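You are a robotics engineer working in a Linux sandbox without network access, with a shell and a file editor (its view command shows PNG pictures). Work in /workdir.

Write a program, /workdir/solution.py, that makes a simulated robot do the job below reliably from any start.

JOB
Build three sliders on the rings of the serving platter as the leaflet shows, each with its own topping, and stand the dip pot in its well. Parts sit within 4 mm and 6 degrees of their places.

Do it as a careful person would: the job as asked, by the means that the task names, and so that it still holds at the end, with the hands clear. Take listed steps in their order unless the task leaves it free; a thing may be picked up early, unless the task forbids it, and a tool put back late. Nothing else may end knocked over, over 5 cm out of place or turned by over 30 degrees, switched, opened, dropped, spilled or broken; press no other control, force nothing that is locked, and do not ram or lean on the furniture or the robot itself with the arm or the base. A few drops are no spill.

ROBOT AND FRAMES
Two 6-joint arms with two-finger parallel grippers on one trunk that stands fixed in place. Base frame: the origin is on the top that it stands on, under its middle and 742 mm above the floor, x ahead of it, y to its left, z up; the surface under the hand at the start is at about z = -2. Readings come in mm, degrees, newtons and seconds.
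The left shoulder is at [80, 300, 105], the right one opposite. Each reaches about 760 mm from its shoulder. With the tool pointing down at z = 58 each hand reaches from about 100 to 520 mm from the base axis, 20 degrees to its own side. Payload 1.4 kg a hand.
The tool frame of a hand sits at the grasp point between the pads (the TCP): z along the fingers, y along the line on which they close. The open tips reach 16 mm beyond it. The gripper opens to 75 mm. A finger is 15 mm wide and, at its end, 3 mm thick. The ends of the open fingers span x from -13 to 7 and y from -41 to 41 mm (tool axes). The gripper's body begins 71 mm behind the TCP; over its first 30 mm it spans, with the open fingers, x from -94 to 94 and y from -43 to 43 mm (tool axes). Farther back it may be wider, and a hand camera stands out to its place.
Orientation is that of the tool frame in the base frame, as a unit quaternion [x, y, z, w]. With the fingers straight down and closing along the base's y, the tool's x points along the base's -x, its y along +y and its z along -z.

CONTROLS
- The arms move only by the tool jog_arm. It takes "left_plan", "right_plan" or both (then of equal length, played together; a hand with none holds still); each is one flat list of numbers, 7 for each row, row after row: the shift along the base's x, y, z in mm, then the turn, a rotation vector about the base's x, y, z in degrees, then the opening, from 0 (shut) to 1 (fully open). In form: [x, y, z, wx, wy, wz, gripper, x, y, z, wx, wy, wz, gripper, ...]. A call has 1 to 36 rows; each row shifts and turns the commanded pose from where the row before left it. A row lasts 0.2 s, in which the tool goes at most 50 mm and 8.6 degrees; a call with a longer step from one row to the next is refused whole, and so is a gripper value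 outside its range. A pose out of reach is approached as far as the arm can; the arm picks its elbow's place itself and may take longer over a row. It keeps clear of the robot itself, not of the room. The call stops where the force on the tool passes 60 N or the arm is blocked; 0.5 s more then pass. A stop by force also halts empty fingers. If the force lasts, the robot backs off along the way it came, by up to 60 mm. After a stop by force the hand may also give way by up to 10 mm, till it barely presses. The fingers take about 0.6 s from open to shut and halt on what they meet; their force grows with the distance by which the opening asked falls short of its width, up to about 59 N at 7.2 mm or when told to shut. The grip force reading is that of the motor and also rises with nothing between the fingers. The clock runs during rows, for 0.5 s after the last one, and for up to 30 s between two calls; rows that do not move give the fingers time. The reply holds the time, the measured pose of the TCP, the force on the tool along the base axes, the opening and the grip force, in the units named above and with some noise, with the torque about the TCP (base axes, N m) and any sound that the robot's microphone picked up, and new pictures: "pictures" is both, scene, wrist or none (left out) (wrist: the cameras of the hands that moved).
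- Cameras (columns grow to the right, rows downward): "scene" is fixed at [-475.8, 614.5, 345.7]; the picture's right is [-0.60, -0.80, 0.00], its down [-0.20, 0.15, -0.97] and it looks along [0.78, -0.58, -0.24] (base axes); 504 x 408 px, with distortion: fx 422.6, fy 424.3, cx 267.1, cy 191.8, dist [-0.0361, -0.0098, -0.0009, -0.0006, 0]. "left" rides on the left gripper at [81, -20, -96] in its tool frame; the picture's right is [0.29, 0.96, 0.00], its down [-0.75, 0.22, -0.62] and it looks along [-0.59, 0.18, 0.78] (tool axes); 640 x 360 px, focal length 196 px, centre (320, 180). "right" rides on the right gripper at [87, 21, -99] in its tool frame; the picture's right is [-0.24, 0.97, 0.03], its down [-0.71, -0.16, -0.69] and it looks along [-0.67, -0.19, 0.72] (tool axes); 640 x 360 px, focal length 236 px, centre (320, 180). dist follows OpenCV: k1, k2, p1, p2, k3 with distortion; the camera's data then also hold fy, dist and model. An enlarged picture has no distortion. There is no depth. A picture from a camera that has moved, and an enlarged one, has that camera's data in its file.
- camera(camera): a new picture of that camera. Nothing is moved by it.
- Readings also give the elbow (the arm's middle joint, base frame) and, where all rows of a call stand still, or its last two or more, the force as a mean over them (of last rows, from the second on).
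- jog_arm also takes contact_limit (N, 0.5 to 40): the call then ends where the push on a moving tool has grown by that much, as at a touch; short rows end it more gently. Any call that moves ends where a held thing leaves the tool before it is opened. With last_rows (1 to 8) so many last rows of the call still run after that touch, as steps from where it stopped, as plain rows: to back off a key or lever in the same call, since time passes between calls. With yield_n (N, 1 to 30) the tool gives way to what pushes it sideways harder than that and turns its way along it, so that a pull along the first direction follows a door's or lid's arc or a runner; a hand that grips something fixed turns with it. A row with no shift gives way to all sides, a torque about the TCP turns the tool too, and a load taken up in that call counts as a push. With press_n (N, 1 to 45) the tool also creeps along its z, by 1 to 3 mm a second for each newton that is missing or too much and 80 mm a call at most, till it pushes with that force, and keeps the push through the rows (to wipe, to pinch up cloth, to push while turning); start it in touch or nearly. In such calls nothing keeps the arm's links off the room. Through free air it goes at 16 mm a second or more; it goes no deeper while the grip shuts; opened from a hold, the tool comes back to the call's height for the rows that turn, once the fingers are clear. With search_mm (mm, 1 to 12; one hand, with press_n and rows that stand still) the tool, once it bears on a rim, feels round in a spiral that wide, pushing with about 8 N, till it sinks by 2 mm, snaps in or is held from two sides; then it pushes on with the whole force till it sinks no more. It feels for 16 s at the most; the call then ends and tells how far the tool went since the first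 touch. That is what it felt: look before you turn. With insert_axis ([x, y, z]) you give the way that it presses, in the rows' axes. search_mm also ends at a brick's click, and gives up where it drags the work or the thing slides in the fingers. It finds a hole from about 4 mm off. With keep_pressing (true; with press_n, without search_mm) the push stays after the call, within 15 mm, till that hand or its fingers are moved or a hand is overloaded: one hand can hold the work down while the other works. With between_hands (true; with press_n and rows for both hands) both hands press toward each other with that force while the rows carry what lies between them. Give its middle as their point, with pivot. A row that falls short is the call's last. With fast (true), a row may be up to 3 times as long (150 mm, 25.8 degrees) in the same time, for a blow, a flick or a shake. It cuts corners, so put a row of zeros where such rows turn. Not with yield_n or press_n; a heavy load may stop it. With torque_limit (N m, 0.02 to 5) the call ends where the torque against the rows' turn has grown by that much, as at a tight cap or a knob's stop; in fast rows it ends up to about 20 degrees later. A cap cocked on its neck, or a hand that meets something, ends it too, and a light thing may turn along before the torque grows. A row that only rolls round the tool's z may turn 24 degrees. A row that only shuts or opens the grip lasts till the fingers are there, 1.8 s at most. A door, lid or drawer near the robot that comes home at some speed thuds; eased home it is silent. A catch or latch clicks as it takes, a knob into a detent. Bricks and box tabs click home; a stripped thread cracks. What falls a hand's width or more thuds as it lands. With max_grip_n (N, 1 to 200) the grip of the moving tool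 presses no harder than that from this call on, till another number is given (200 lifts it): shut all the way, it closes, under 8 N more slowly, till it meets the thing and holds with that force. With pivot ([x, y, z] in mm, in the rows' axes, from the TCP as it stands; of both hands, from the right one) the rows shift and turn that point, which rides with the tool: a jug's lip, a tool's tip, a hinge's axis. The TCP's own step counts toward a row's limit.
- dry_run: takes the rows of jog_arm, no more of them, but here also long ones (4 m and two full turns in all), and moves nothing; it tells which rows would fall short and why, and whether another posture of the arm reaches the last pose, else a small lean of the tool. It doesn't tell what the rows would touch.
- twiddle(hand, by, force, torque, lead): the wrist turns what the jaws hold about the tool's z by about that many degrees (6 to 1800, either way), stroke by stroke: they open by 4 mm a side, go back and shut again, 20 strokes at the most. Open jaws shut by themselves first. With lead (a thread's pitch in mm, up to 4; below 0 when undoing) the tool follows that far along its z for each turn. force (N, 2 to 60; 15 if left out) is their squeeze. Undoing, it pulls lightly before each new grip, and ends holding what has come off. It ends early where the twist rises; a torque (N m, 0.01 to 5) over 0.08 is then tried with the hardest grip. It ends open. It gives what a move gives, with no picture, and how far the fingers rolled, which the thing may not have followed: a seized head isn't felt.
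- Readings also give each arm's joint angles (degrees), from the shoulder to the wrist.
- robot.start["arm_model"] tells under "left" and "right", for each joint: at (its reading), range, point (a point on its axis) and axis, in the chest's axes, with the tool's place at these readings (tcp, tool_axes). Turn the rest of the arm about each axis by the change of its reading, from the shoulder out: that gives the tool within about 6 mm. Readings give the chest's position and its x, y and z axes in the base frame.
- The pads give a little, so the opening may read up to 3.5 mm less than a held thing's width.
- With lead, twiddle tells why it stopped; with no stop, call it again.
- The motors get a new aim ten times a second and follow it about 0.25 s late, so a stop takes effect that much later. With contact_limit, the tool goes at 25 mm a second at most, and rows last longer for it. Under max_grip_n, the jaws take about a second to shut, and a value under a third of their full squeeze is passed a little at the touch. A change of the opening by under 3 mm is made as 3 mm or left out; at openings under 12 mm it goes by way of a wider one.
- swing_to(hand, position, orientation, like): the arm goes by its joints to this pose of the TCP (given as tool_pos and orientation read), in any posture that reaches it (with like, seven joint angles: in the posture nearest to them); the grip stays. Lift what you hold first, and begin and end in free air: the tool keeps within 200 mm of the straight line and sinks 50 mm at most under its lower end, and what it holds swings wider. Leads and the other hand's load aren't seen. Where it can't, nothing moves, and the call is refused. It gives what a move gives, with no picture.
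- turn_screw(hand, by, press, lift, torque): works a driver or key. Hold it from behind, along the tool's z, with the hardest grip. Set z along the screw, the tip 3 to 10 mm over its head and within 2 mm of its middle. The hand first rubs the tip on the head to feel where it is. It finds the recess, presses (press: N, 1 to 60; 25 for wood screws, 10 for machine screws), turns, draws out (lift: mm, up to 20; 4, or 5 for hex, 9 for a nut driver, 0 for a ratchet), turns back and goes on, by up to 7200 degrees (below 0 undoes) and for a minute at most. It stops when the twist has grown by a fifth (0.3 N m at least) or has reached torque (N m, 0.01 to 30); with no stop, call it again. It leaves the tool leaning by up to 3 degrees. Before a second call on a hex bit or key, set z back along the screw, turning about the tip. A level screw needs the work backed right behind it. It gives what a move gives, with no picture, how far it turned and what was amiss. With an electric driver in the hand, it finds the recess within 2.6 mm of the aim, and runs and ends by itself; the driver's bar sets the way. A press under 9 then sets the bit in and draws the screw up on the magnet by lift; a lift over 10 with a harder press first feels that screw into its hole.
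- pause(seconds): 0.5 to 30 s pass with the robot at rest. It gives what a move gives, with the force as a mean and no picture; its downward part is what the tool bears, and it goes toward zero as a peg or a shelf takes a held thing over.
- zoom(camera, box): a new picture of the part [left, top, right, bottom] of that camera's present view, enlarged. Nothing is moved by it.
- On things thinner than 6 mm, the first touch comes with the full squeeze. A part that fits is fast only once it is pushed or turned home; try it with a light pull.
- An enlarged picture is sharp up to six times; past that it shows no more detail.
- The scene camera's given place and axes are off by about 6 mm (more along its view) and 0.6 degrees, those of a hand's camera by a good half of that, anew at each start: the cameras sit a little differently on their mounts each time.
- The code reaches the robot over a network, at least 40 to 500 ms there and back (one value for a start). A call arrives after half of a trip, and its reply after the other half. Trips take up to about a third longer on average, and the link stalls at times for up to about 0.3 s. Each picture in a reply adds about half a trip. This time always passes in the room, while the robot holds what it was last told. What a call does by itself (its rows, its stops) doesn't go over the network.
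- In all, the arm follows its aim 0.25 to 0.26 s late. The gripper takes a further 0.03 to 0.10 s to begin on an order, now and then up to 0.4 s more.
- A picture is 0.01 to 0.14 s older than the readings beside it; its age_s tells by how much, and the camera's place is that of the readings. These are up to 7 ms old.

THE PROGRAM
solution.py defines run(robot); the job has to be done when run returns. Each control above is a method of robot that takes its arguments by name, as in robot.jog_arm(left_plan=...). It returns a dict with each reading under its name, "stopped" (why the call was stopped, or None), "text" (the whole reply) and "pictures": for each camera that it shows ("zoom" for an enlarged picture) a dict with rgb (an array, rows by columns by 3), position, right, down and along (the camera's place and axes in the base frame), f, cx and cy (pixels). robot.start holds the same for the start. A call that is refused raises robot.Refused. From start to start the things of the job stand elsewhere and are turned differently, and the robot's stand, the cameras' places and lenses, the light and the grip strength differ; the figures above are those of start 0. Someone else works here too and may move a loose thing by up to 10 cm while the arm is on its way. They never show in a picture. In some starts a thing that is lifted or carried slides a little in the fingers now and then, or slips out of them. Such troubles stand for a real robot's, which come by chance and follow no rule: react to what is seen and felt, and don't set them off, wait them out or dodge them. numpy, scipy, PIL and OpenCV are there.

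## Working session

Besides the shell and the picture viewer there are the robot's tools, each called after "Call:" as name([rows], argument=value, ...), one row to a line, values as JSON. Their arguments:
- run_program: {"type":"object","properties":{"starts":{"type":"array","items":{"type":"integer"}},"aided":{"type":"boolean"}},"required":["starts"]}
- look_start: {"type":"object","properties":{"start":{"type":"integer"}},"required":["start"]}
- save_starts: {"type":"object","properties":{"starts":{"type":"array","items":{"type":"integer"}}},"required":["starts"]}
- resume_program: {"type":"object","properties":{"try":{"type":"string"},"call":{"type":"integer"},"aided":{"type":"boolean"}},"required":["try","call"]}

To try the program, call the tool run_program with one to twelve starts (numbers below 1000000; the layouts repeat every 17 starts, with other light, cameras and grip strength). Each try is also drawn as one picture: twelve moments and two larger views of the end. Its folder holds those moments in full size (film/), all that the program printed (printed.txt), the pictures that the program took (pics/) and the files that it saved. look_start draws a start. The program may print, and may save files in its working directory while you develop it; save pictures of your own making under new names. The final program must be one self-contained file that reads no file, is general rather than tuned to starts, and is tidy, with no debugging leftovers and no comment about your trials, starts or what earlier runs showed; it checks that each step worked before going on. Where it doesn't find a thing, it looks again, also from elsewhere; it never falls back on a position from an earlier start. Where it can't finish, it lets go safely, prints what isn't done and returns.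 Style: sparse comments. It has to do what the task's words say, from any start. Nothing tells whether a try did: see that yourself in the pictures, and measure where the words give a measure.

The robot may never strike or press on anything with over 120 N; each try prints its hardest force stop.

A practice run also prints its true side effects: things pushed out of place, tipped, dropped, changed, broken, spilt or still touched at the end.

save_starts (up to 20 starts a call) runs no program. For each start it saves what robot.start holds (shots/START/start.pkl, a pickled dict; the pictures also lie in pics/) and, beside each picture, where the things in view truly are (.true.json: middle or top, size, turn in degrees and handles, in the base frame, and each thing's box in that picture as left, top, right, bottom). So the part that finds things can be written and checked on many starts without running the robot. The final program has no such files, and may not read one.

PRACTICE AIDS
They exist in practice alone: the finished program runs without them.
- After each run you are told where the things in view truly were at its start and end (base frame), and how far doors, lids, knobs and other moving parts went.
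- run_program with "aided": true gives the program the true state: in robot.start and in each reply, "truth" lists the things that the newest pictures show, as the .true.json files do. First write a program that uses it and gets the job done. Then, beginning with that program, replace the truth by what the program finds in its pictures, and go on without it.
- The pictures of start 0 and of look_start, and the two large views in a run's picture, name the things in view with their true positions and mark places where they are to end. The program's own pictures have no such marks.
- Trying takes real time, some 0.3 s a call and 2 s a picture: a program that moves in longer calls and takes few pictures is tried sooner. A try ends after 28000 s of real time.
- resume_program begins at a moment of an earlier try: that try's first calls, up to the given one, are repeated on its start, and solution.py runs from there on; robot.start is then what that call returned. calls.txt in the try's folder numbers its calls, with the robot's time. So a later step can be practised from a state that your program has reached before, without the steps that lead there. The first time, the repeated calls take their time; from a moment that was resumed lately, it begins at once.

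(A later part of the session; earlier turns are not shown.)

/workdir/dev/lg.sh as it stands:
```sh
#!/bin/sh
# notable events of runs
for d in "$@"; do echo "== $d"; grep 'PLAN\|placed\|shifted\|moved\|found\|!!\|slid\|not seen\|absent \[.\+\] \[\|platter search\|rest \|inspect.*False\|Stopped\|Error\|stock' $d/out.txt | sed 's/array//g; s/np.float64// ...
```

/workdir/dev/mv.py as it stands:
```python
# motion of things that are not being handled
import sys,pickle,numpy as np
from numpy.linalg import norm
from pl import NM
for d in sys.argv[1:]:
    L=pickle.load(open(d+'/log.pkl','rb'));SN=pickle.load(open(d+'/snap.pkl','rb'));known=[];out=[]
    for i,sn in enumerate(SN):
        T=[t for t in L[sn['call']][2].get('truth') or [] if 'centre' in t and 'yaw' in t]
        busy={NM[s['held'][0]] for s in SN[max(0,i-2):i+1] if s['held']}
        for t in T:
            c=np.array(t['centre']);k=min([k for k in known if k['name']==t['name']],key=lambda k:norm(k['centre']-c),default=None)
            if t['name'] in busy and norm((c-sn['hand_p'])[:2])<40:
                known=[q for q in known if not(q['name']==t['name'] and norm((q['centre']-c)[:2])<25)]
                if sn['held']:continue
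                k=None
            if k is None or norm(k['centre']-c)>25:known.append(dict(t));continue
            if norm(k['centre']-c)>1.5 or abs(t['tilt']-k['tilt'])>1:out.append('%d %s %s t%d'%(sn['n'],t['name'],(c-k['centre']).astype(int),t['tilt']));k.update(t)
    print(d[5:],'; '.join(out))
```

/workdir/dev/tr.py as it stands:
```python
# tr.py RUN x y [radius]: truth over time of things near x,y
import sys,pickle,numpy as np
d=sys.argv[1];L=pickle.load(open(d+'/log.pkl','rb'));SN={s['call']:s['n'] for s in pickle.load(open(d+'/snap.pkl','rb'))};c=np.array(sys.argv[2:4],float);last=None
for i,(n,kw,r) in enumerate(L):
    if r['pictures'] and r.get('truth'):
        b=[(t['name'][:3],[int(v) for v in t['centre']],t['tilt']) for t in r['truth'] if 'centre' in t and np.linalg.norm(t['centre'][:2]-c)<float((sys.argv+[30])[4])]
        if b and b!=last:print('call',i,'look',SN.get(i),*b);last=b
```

Call:
run_program(starts=[213,214,215,229], aided=true)

```text
start 213: the program ran to its end; ended at 706 s after 545 calls; force stops 0; side effects: none; picture: runs/028_start213/film.png
truly, at the start (base frame, mm): serving platter middle [312.0, -80.0, 1.0], turned -157.0 degrees; bottom bun middle [297.0, -393.0, 4.0], turned 36.0 degrees; fried patty middle [358.0, 329.0, 3.0], turned -87.0 degrees; tomato slice middle [241.0, 327.0, 1.0], turned 137.0 degrees; sesame top bun middle [384.0, -320.0, 10.0], turned -126.0 degrees; bottom bun middle [252.0, 244.0, 4.0], turned -12.0 degrees; fried patty middle [363.0, 247.0, 3.0], turned -37.0 degrees; onion slice middle [295.0, -475.0, 1.0], turned -41.0 degrees; sesame top bun middle [458.0, 211.0, 10.0], turned 150.0 degrees; bottom bun middle [271.0, 170.0, 4.0], turned -32.0 degrees; fried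 patty middle [368.0, 165.0, 3.0], turned 13.0 degrees; pineapple slice middle [298.0, -311.0, 1.0], turned 9.0 degrees; sesame top bun middle [399.0, -462.0, 10.0], turned 16.0 degrees; dip pot middle [410.0, -392.0, 14.0], turned 3.0 degrees; white tray middle [348.0, 246.0, -2.0], turned -87.0 degrees; cream tray middle [385.0, -395.0, -2.0], turned -91.0 degrees
truly, at the end (base frame, mm): serving platter middle [312.0, -80.0, 1.0], turned -157.0 degrees; bottom bun middle [391.0, -11.0, 18.0], turned 95.0 degrees; fried patty middle [298.0, -52.0, 33.0], turned -149.0 degrees; tomato slice middle [390.0, -12.0, 45.0], turned 110.0 degrees; sesame top bun middle [210.0, -88.0, 65.0], turned -66.0 degrees; bottom bun middle [300.0, -51.0, 18.0], turned -68.0 degrees; fried patty middle [210.0, -89.0, 33.0], turned -96.0 degrees; onion slice middle [299.0, -50.0, 45.0], turned -14.0 degrees; sesame top bun middle [299.0, -52.0, 64.0], turned 97.0 degrees; bottom bun middle [209.0, -89.0, 18.0], turned -69.0 degrees; fried patty middle [391.0, -11.0, 33.0], turned -41.0 degrees; pineapple slice middle [210.0, -89.0, 45.0], turned 67.0 degrees; sesame top bun middle [390.0, -11.0, 64.0], turned 61.0 degrees; dip pot middle [285.0, -139.0, 22.0], turned 94.0 degrees; napkin middle [331.0, 508.0, 17.0], its own corners [[365.0, 556.0, -7.0], [207.0, 517.0, 0.0], [367.0, 440.0, 28.0], [455.0, 471.0, -6.0]], 21% lying open; cream tray middle [385.0, -395.0, -2.0], turned -91.0 degrees
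The platter is complete.

start 214: the program ran to its end; ended at 767 s after 584 calls; force stops 0; side effects: none; picture: runs/028_start214/film.png
truly, at the start (base frame, mm): serving platter middle [286.0, -49.0, 2.0], turned -19.0 degrees; bottom bun middle [281.0, 330.0, 5.0], turned -122.0 degrees; fried patty middle [366.0, 334.0, 4.0], turned -92.0 degrees; tomato slice middle [237.0, -369.0, 2.0], turned 149.0 degrees; sesame top bun middle [432.0, 209.0, 11.0], turned 111.0 degrees; bottom bun middle [270.0, 258.0, 5.0], turned 98.0 degrees; fried patty middle [362.0, 252.0, 4.0], turned -42.0 degrees; onion slice middle [229.0, -455.0, 2.0], turned -42.0 degrees; sesame top bun middle [353.0, -370.0, 11.0], turned -89.0 degrees; fried patty middle [359.0, 170.0, 4.0], turned 8.0 degrees; pineapple slice middle [236.0, -291.0, 2.0], turned 8.0 degrees; sesame top bun middle [333.0, -475.0, 11.0], turned 55.0 degrees; dip pot middle [339.0, -296.0, 16.0], turned -48.0 degrees; white tray middle [348.0, 252.0, -2.0], turned -92.0 degrees; cream tray middle [320.0, -377.0, -2.0], turned -92.0 degrees; napkin middle [351.0, 513.0, 18.0], its own corners [[390.0, 557.0, -7.0], [228.0, 536.0, 1.0], [379.0, 442.0, 28.0], [471.0, 463.0, -5.0]], 21% lying open
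truly, at the end (base frame, mm): serving platter middle [286.0, -49.0, 2.0], turned -19.0 degrees; bottom bun middle [280.0, -76.0, 20.0], turned 139.0 degrees; fried patty middle [179.0, -44.0, 36.0], turned 146.0 degrees; tomato slice middle [182.0, -42.0, 49.0], turned -113.0 degrees; sesame top bun middle [432.0, 209.0, 11.0], turned 111.0 degrees; bottom bun middle [172.0, -47.0, 20.0], turned 31.0 degrees; fried patty middle [373.0, -117.0, 36.0], turned -118.0 degrees; onion slice middle [276.0, -80.0, 49.0], turned 52.0 degrees; sesame top bun middle [176.0, -49.0, 69.0], turned -55.0 degrees; bottom bun middle [371.0, -115.0, 20.0], turned -118.0 degrees; fried patty middle [280.0, -76.0, 36.0], turned -85.0 degrees; pineapple slice middle [375.0, -115.0, 49.0], turned 81.0 degrees; sesame top bun middle [333.0, -475.0, 11.0], turned 55.0 degrees; dip pot middle [351.0, -22.0, 24.0], turned -44.0 degrees; cream tray middle [320.0, -377.0, -2.0], turned -92.0 degrees; napkin middle [351.0, 513.0, 18.0], its own corners [[390.0, 557.0, -7.0], [228.0, 536.0, 1.0], [379.0, 442.0, 28.0], [471.0, 463.0, -5.0]], 21% lying open
Stopped: there is no way to carry the tomato to its place. Not in place: tomato, top bun, top bun

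start 215: the program ran to its end; ended at 1075 s after 550 calls; force stops 0; side effects: none; picture: runs/028_start215/film.png
truly, at the start (base frame, mm): serving platter middle [216.0, 120.0, 7.0], turned -170.0 degrees; bottom bun middle [250.0, 505.0, 10.0], turned -71.0 degrees; fried patty middle [332.0, 509.0, 9.0], turned -89.0 degrees; tomato slice middle [250.0, -224.0, 7.0], turned 125.0 degrees; sesame top bun middle [375.0, -132.0, 15.0], turned -150.0 degrees; bottom bun middle [257.0, 419.0, 10.0], turned -149.0 degrees; fried patty middle [333.0, 428.0, 9.0], turned -39.0 degrees; onion slice middle [282.0, -296.0, 7.0], turned -34.0 degrees; sesame top bun middle [389.0, -201.0, 15.0], turned 6.0 degrees; bottom bun middle [231.0, 357.0, 10.0], turned -92.0 degrees; fried patty middle [334.0, 346.0, 9.0], turned 11.0 degrees; sesame top bun middle [371.0, -295.0, 15.0], turned -40.0 degrees; dip pot middle [448.0, 367.0, 19.0], turned -150.0 degrees; cream tray middle [361.0, -206.0, 4.0], turned -84.0 degrees; white tray middle [319.0, 427.0, 4.0], turned -89.0 degrees; slider platter leaflet middle [608.0, 134.0, 131.0], turned -87.0 degrees
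truly, at the end (base frame, mm): serving platter middle [216.0, 120.0, 7.0], turned -170.0 degrees; bottom bun middle [212.0, 149.0, 23.0], turned -161.0 degrees; fried patty middle [299.0, 164.0, 37.0], turned -148.0 degrees; tomato slice middle [302.0, 164.0, 48.0], turned 166.0 degrees; sesame top bun middle [122.0, 134.0, 67.0], turned -118.0 degrees; bottom bun middle [122.0, 134.0, 23.0], turned 133.0 degrees; fried patty middle [211.0, 148.0, 37.0], turned -107.0 degrees; onion slice middle [210.0, 149.0, 48.0], turned 31.0 degrees; sesame top bun middle [343.0, -19.0, 11.0], turned -144.0 degrees; bottom bun middle [301.0, 164.0, 23.0], turned -163.0 degrees; fried patty middle [122.0, 134.0, 37.0], turned -46.0 degrees; pineapple slice middle [121.0, 135.0, 48.0], turned 66.0 degrees; sesame top bun middle [371.0, -295.0, 15.0], turned -40.0 degrees; dip pot middle [178.0, 70.0, 26.0], turned 144.0 degrees; white tray middle [319.0, 427.0, 4.0], turned -89.0 degrees; cream tray middle [361.0, -206.0, 4.0], turned -84.0 degrees
Stopped: not found again: top bun. Not in place: top bun, top bun

start 229: the program ran to its end; ended at 794 s after 555 calls; force stops 0; side effects: none; picture: runs/028_start229/film.png
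truly, at the start (base frame, mm): serving platter middle [332.0, 128.0, 7.0], turned 16.0 degrees; bottom bun middle [326.0, 503.0, 9.0], turned 175.0 degrees; fried patty middle [419.0, 497.0, 8.0], turned -95.0 degrees; tomato slice middle [288.0, 345.0, 6.0], turned -7.0 degrees; sesame top bun middle [362.0, -221.0, 15.0], turned 97.0 degrees; bottom bun middle [324.0, 415.0, 9.0], turned 157.0 degrees; fried patty middle [411.0, 413.0, 8.0], turned -45.0 degrees; onion slice middle [238.0, -287.0, 6.0], turned -45.0 degrees; sesame top bun middle [494.0, 366.0, 15.0], turned 114.0 degrees; bottom bun middle [256.0, -209.0, 9.0], turned 59.0 degrees; fried patty middle [403.0, 330.0, 8.0], turned 5.0 degrees; pineapple slice middle [254.0, -121.0, 7.0], turned 5.0 degrees; sesame top bun middle [352.0, -307.0, 15.0], turned 75.0 degrees; dip pot middle [359.0, -150.0, 20.0], turned -59.0 degrees; white tray middle [396.0, 415.0, 3.0], turned -96.0 degrees; cream tray middle [335.0, -212.0, 3.0], turned -95.0 degrees
truly, at the end (base frame, mm): serving platter middle [332.0, 128.0, 7.0], turned 16.0 degrees; bottom bun middle [342.0, 97.0, 24.0], turned 99.0 degrees; fried patty middle [435.0, 124.0, 39.0], turned 168.0 degrees; sesame top bun middle [244.0, 69.0, 70.0], turned 166.0 degrees; bottom bun middle [438.0, 124.0, 24.0], turned 119.0 degrees; fried patty middle [342.0, 96.0, 39.0], turned -82.0 degrees; sesame top bun middle [341.0, 97.0, 70.0], turned 78.0 degrees; bottom bun middle [245.0, 70.0, 24.0], turned 98.0 degrees; fried patty middle [246.0, 71.0, 39.0], turned -44.0 degrees; pineapple slice middle [436.0, 123.0, 52.0], turned 67.0 degrees; sesame top bun middle [438.0, 124.0, 71.0], turned 167.0 degrees; dip pot middle [366.0, 187.0,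 28.0], turned -38.0 degrees; white tray middle [396.0, 415.0, 3.0], turned -96.0 degrees; cream tray middle [335.0, -212.0, 3.0], turned -95.0 degrees; napkin middle [413.0, 675.0, 23.0], its own corners [[455.0, 717.0, -2.0], [292.0, 704.0, 6.0], [438.0, 603.0, 33.0], [530.0, 619.0, 0.0]], 21% lying open
The platter is complete.
```

```bash
cd /workdir; export OMP_NUM_THREADS=1 OPENBLAS_NUM_THREADS=1; python3 dev/ev.py runs/028*; dev/lg.sh runs/028_start21[34] | grep -v '^stock \[\]' | sed 's/[()]//g; s/ None$//' | cut -c1-110
```

```text
028_start213 | The platter is complete. | plans 18 stock 2 moved 0 found 3 shift 1 !! 5 notseen 0 t 706.3
      bot 2.1 fri 2.1 tom 0.7 ses 1.6 | bot 0.6 fri 2.1 oni 0.8 ses 1.5 | bot 0.7 fri 0.4 pin 0.4 ses 0.9 | dip 1.4
028_start214 | Stopped: there is no way to carry the tomato to its place. Not in plac | plans 22 stock 1 moved 0 found 6 shift 1 !! 6 notseen 1 t 766.7
      bot 4.1 fri 4.4 tom 7.9 ses 1.8 | bot 7.3 fri 7.3 oni 1.7 | bot 2.7 fri 1.8 pin 1.3 | dip 1.4
028_start215 | Stopped: not found again: top bun. Not in place: top bun, top bun | plans 17 stock 1 moved 0 found 4 shift 0 !! 5 notseen 0 t 1074.8
      bot 1.3 fri 2.3 tom 1.7 | bot 1.3 fri 1.4 oni 0.9 | bot 1.3 fri 1.3 ses 1.3 | dip 0.7
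028_start229 | The platter is complete. | plans 20 stock 2 moved 0 found 4 shift 1 !! 3 notseen 0 t 793.7
      bot 0.8 fri 1.4 tom 1.4 ses 1.9 | bot 1.1 fri 1.4 oni 0.1 ses 0.1 | bot 2.0 fri 1.1 pin 1.2 ses 2.0 | dip 2.0
== runs/028_start213
stock ['bottom bun'] [-2.9 3.8 1. ] 0.9870188790128652
PLAN dip pot [49. 45. -6.] right [ 403.2 -388.7 1.5] tilt 10 turn -40 cost 1.3
 !! INJECT platter [ 13.5 -21.2 0. ]
 look 23 ['top', 'pin'] absent ['platter'] [ 0. -0.1 0. ] 0.9919
 look 24 ['top', 'pin'] absent ['platter'] [-0.1 0.2 -0. ] 0.9922
 platter search [307.6 -79.5 13.5] True
 !! INJECT pot [5.6 0.6 0. ]
 placed dip pot [-7. , 0.3, 3.3], [-7.7, -2.9]
 placed dip pot [-7. , 0.3, 3.3], [-7.7, -2.9]
PLAN dip pot [49. 45. -6.] right [ 286.6 -137.6 9.6] tilt 0 turn 0 cost 0.0
 placed dip pot [-1.2, -0.1, 0. ], [0.6, 0.6]
 placed patty [1.5, 3.6, 0.1], [0. , 0.1]
PLAN patty [ 98.5 -31.3 16. ] left [205.7 -92.4 27.9] tilt 0 turn 0 cost 0.0
 placed patty [0.2, 1.1, 0. ], [-0., 0.]
PLAN patty [-98.4 -32.4 16. ] left [363.1 166.4 -1.7] tilt 10 turn -10 cost 0.7
 !! INJECT drop at [383.2 97.2 68.5] [-138. -133.5 56.5]
 placed patty
 found patty [385.8 94.9 -1.8] [ 0. -0.2 1. ]
 placed patty
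PLAN patty [-98.4 -32.4 16. ] right [385.8 94.9 -1.8] tilt 10 turn 30 cost 1.0
 rest [1. 0. 0.] 0.58, [ 1.5, 17.5, -0. ] 0.94, [-2. , 0.4, 5.9], [ -0.6, -15.5]
 rest [1. 0. 0.] 0.58, [ 1.4, -0.6, 1.8] 0.97, [-0.2, -0.5, 7.7], [ 2. , -14.4]
 rest [1. 0. 0.] 0.49, [-4.7, 1. , 1.7] 0.97, [-6.1, 0.5, 8.2], [ 2.1, -14.6]
 shifted patty [-4.4 0.4 1. ] 145
 placed patty [-1. , -1.2, -0. ], [ 0.1, -0. ]
PLAN tomato [-98.5 -32.6 30. ] left [236.7 328.5 -0.9] tilt 10 turn 40 cost 1.3
 !! INJECT drop at [387.7 109.3 82.7] [-146.8 -143.3 69.7]
 placed tomato
 found tomato [401.6 92.5 -3. ] [-0. -0. 1.]
 placed tomato
PLAN tomato [-98.5 -32.6 30. ] left [401.6 92.5 -3. ] tilt 10 turn -40 cost 1.3
 rest [1. 0. 0.] 0.82, [-0.6, -0.3, 0.5] 0.82, [-0.5, -0.5, 0.3], [-0.1, 0.6]
 placed tomato [ 0.7, -1.8, 0. ], [-0.3, 0.1]
PLAN onion [ 0.9 -31. 30. ] right [ 291.7 -475.9 -0.3] tilt 0 turn -10 cost 0.1
 !! INJECT drop at [ 343.3 -396.1 81.2] [ 90.6 304.5 68.2]
 placed onion
 found onion [ 406.8 -411.6 -3.2] [-0. 0. 1.]
 placed onion
PLAN onion [ 0.9 -31. 30. ] right [ 406.8 -411.6 -3.2] tilt 10 turn 70 cost 3.2
 rest [1. 1. 0.] 1.0, [-1.7, 1.4, -0.8] 1.0, [-1.7, 1.4, -0.8], [0. , 0.1]
 placed onion [1.2, 0.7, 0. ], [-0.1, -0.1]
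== runs/028_start214
PLAN dip pot [49. 45. -6.] right [ 333.2 -295.3 0.9] tilt 0 turn 40 cost 0.8
 !! INJECT pot [-0. -4.9 0. ]
 placed dip pot [ 1. , -0.9, 0. ], [-0.5, -0.1]
 placed bottom bun [ 1.5, -3.4, 0.1], [ 0.1, -0.2]
PLAN bottom bun [ 0. -32. 0.] right [270. -87.2 15.4] tilt 0 turn 0 cost 0.0
 placed bottom bun [0.6, 2.5, 0.1], [ 0., -0.]
PLAN bottom bun [-98. -32. 0.] left [264.4 256.2 1.7] tilt 0 turn 0 cost 0.0
 slid
 placed bottom bun [-0.4, -0.8, 0.1], [ 0.1, -0.1]
PLAN patty [ 97.3 -32.3 16. ] left [357.9 250.2 2.5] tilt 20 turn 0 cost 2.0
 !! INJECT drop at [406.5 22.1 88. ] [ 95.6 109.5 71.2]
 placed patty
 found patty [409.6 16.7 7.1] [0.1 0.3 0.9]
PLAN patty [ 97.3 -32.3 16. ] left [409.6 16.7 7.1] tilt 0 turn -60 cost 8.0 [-112. 45. 0.]
 rest [1. 0. 0.] 0.46, [ 2.5, -7.6, 0.2] 0.99, [-0.3, 1.2, 10.4], [ 8.2, 20.7]
 rest [1. 0. 0.] 0.54, [ 2.5, -4.4, -2.5] 0.97, [ 1.1, 0.3, 11. ], [ 7.7, 21.8]
 rest [1. 0. 0.] 0.57, [-0.2, -5. , -3.2] 0.99, [-1.5, -1.3, 9.5], [ 7.9, 21.9]
 !! INJECT drop at [339.9 9.1 86.7] [36.4 75.6 70.1]
 placed patty
 found patty [295.5 107. 3.6] [ 0. -0.3 1. ]
 placed patty
PLAN patty [ 97.3 -32.3 16. ] left [295.5 107. 3.6] tilt 20 turn -50 cost 4.2
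 rest [1. 0. 0.] 0.51, [ 0.9, -6.9, 1.6] 1.0, [-0.4, 0.8, 9.3], [ 0.3, -16.9]
 rest [1. 0. 0.] 0.49, [ 1.8, -8.6, 1.4] 1.0, [-0. , 0.3, 9.2], [ 0. , -17.1]
 rest [1. 0. 0.] 0.46, [ 2.5, -7.7, 0.6] 1.0, [0.5, 2.1, 8.4], [ 0.1, -17.6]
 placed patty [ 0.5, -1.5, 0.1], [0.1, 0.1]
PLAN patty [ 0.3 -30.8 16. ] left [354.2 168.2 2.1] tilt 10 turn 50 cost 2.0
 !! INJECT drop at [271.7 -75.8 83.6] [ -1.3 -27.1 66.9]
 placed patty
 found patty [273.2 -78.2 35.3] [0.1 0.1 1. ]
 placed patty
PLAN patty [ 0.3 -30.8 16. ] right [273.2 -78.2 35.3] tilt 0 turn 0 cost 0.0
 rest [ 1. 0. 34.] 1.0, [ 1.4, 0.2, -1.5] 1.0, [ 0.7, -0.5, 0.3], [4.2, 3.1]
 placed patty [1.1, 2.7, 0.1], [0. , 0.1]
 placed patty [1.1, 2.7, 0.1], [0. , 0.1]
PLAN patty [ 0.3 -30.8 16. ] right [272.7 -80.8 34.1] tilt 0 turn 0 cost 0.0
 placed patty [-0.3, 1.2, 0.1], [-0., -0.]
PLAN pineapple [ 97.8 -32.5 30. ] right [ 232.2 -292.2 1.3] tilt 0 turn -50 cost 1.2
 !! INJECT drop at [ 357.6 -138.7 86.5] [ 99.7 -59.3 70.5]
 placed pineapple
 found pineapple [ 361.9 -136.8 51.8] [-0.1 0.2 1. ]
 placed pineapple
PLAN pineapple [ 97.8 -32.5 30. ] right [ 361.9 -136.8 51.8] tilt 0 turn 0 cost 0.0
 rest [ 1. 0. 48.] 0.95, [-0.2, 1.3, 0.2] 1.0, [-0.3, 1.3, 0.5], [1.6, 0.3]
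 placed pineapple [0.5, 0.5, 0.1], [-0., -0.]
PLAN top bun [-98.7 -31.4 40. ] right [ 348.5 -371.3 1. ] tilt 0 turn 0 cost 0.0
 !! stopped in row 20 right hand: the held thing left the tool; the commanded pose is now the measured one []
 placed top bun
 found top bun [223.5 -74.1 29.1] [-0.1 0.1 1. ]
 placed top bun
PLAN top bun [-98.7 -31.4 40. ] left [223.5 -74.1 29.1] tilt 0 turn 50 cost 1.2
 rest [ 1. 0. 18.] 0.64, [ 3.3, -0.2, -2. ] 1.0, [ 2.1, -3.3, 15.8], [-25.9, 22.3]
 rest [ 1. 0. 18.] 0.53, [-1.9, -5.5, -0.8] 1.0, [ 1.3, -0.2, 17.4], [-37. , 18.6]
 rest [ 1. 0. 18.] 0.52, [-8.8, -0.4, 1.2] 1.0, [-3.6, 2.1, 18.5], [-34.2, 34.7]
 inspect 196 top bun False [-0. -0. 0.] [0. 0. 0.]
 found top bun [222.3 -75. 35.4] [-0.3 -0. 1. ]
 placed top bun
PLAN top bun [-98.7 -31.4 40. ] left [222.3 -75. 35.4] tilt 0 turn 40 cost 0.8
 rest [ 1. 0. 18.] 0.63, [ 6. , -1.9, 2.5] 1.0, [ 3.2, 0.5, 15.8], [-30.2, -4.2]
 rest [ 1. 0. 18.] 0.63, [2.9, 1.5, 2. ] 0.98, [ 3.6, -0.9, 16.8], [-38.8, -5. ]
 rest [ 1. 0. 18.] 0.62, [10.5, -3.8, -0.8] 0.95, [ 0.3, 4.9, 16.5], [-34.5, -6.9]
 held part not seen 46.2
 placed top bun [-0.4, 4.9, 0.1], [0.1, 0.1]
 placed top bun [-0.4, 4.9, 0.1], [0.1, 0.1]
PLAN top bun [-98.7 -31.4 40. ] left [173.2 -44.9 59.1] tilt 0 turn 0 cost 0.0
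 placed top bun [-0.9, -0.8, 0.1], [0. , 0.1]
PLAN onion [ -0.1 -31.4 30. ] right [270.9 -82.3 48.4] tilt 0 turn 0 cost 0.0
 shifted onion [6. 2.2 0.6] 184
 placed onion [0.1, 1.6, 0.1], [-0.1, -0. ]
Stopped: there is no way to carry the tomato to its place. Not in place: tomato, top bun, top bun
```

```bash
cd /workdir; export OMP_NUM_THREADS=1 OPENBLAS_NUM_THREADS=1; for r in 215 229; do dev/lg.sh runs/028_start$r | grep 'INJECT\|found\|placed dip\|!!\|stock\|shifted\|False' | sed 's/[()]//g; s/ None$//' | cut -c1-110; done; python3 dev/tr.py runs/028_start215 343 -19 | tail -1;  python3 dev/mv.py runs/028* | cut -c1-700; python3 dev/tr.py runs/028_start214 225 -65 80 | tail -12 | cut -c1-250 | sed "s/[(),']//g"
```

```text
stock [] [1.7 3.8 0.9] 0.9286930516847376
 !! INJECT platter [ 21.1 -18.1 0. ]
 !! INJECT pot [-0.9 -6.5 0. ]
 placed dip pot [-1. , 8.8, 2.7], [-1.4, 9.2]
 placed dip pot [-1. , 8.8, 2.7], [-1.4, 9.2]
 placed dip pot [-0.1, 2.1, -0. ], [-0., 0.]
 !! INJECT drop at [361.5 439.9 73.4] [-194.9 -286.1 54.7]
 found patty [366.1 444.7 6.1] [0. 0.1 1. ]
 found pineapple [ 274.7 -127. 7.4] [ 0. -0. 1.]
 !! INJECT drop at [226.3 133.3 85.1] [-7.8 -9.5 67. ]
 found onion [229.1 138.7 45.4] [-0. -0. 1.]
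 !! INJECT drop at [317.2 49.4 108.7] [-81.8 90.3 90.6]
Stopped: not found again: top bun. Not in place: top bun, top bun
stock ['bottom bun'] [-0.6 3.9 1. ] 1.0107202387435235
stock [] [-0.4 3.9 1. ] 1.0133134885165302
 !! INJECT pot [ 4. -4.4 0. ]
 placed dip pot [-0.6, 1.6, 0.1], [0., 0.]
 found patty [396.5 417. 4.9] [ 0. -0. 1.]
 !! INJECT drop at [393.4 46.5 87.1] [ 45.9 -102. 69.3]
 found pineapple [358.3 38. 40.2] [ 0.2 -0.4 0.9]
 inspect 127 pineapple False [0. 0. 0.] [0. 0. 0.1]
 found pineapple [382.6 53.8 20.3] [-0. -0.2 1. ]
 shifted pineapple [3.3 2.3 1.2] 148
 !! INJECT drop at [416.5 128.8 87.7] [ 91.4 -29.8 69.5]
 found pineapple [420.3 129. 47.1] [-0.2 0.1 1. ]
call 474 look 196 ('ses', [343, -19, 11], 180)
028_start213 125 fried patty [-6  2  0] t15; 159 sesame top bun [ 1 -2  0] t0
028_start214 192 fried patty [-2  1  0] t0; 192 tomato slice [-2  1  0] t0; 192 bottom bun [-2  1  0] t0; 192 onion slice [4 0 0] t0; 201 bottom bun [4 4 0] t0; 201 onion slice [3 3 0] t0; 201 sesame top bun [1 4 0] t36; 201 fried patty [4 4 0] t0; 208 fried patty [7 3 0] t0; 208 tomato slice [9 3 0] t0
028_start215 
028_start229 
call 525 look 208 ser [286 -49 2] 0 bot [280 -76 20] 0 fri [179 -44 36] 0 tom [182 -42 49] 0 bot [172 -47 20] 0 oni [282 -78 49] 0 ses [178 -45 69] 0 fri [280 -76 36] 0
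call 540 look 214 ser [286 -49 2] 0 bot [280 -76 20] 0 fri [179 -44 36] 0 tom [182 -42 49] 0 bot [172 -47 20] 0 oni [282 -78 49] 0 ses [177 -45 69] 0 fri [280 -76 36] 0
call 542 look 215 ser [286 -49 2] 0 bot [280 -76 20] 0 fri [179 -44 36] 0 tom [182 -42 49] 0 bot [172 -47 20] 0 oni [282 -78 49] 0 ses [177 -46 88] 0 fri [280 -76 36] 0
call 545 look 216 ser [286 -49 2] 0 bot [280 -76 20] 0 fri [179 -44 36] 0 tom [182 -42 49] 0 bot [172 -47 20] 0 oni [282 -78 49] 0 ses [176 -48 99] 0 fri [280 -76 36] 0
call 548 look 218 ser [286 -49 2] 0 bot [280 -76 20] 0 fri [179 -44 36] 0 tom [182 -42 49] 0 bot [172 -47 20] 0 oni [282 -78 49] 0 ses [175 -46 80] 1 fri [280 -76 36] 0
call 554 look 220 ser [286 -49 2] 0 bot [280 -76 20] 0 fri [179 -44 36] 0 tom [182 -42 49] 0 bot [172 -47 20] 0 oni [282 -78 49] 0 ses [176 -49 69] 0 fri [280 -76 36] 0
call 569 look 226 ser [286 -49 2] 0 bot [280 -76 20] 0 fri [179 -44 36] 0 tom [182 -42 49] 0 bot [172 -47 20] 0 oni [282 -79 49] 0 ses [176 -49 69] 0 fri [280 -76 36] 0
call 571 look 227 ser [286 -49 2] 0 bot [280 -76 20] 0 fri [179 -44 36] 0 tom [182 -42 49] 0 bot [172 -47 20] 0 oni [283 -77 65] 0 ses [176 -49 69] 0 fri [280 -76 36] 0
call 573 look 228 ser [286 -49 2] 0 bot [280 -76 20] 0 fri [179 -44 36] 0 tom [182 -42 49] 0 bot [172 -47 20] 0 oni [276 -81 67] 0 ses [176 -49 69] 0 fri [280 -76 36] 0
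call 576 look 230 ser [286 -49 2] 0 bot [280 -76 20] 0 fri [179 -44 36] 0 tom [182 -42 49] 0 bot [172 -47 20] 0 oni [274 -82 58] 0 ses [176 -49 69] 0 fri [280 -76 36] 0
call 577 look 231 ser [286 -49 2] 0 bot [280 -76 20] 0 fri [179 -44 36] 0 tom [182 -42 49] 0 bot [172 -47 20] 0 oni [275 -82 58] 0 ses [176 -49 69] 0 fri [280 -76 36] 0
call 582 look 232 ser [286 -49 2] 0 bot [280 -76 20] 0 fri [179 -44 36] 0 tom [182 -42 49] 0 bot [172 -47 20] 0 oni [276 -80 49] 0 ses [176 -49 69] 0 fri [280 -76 36] 0
```

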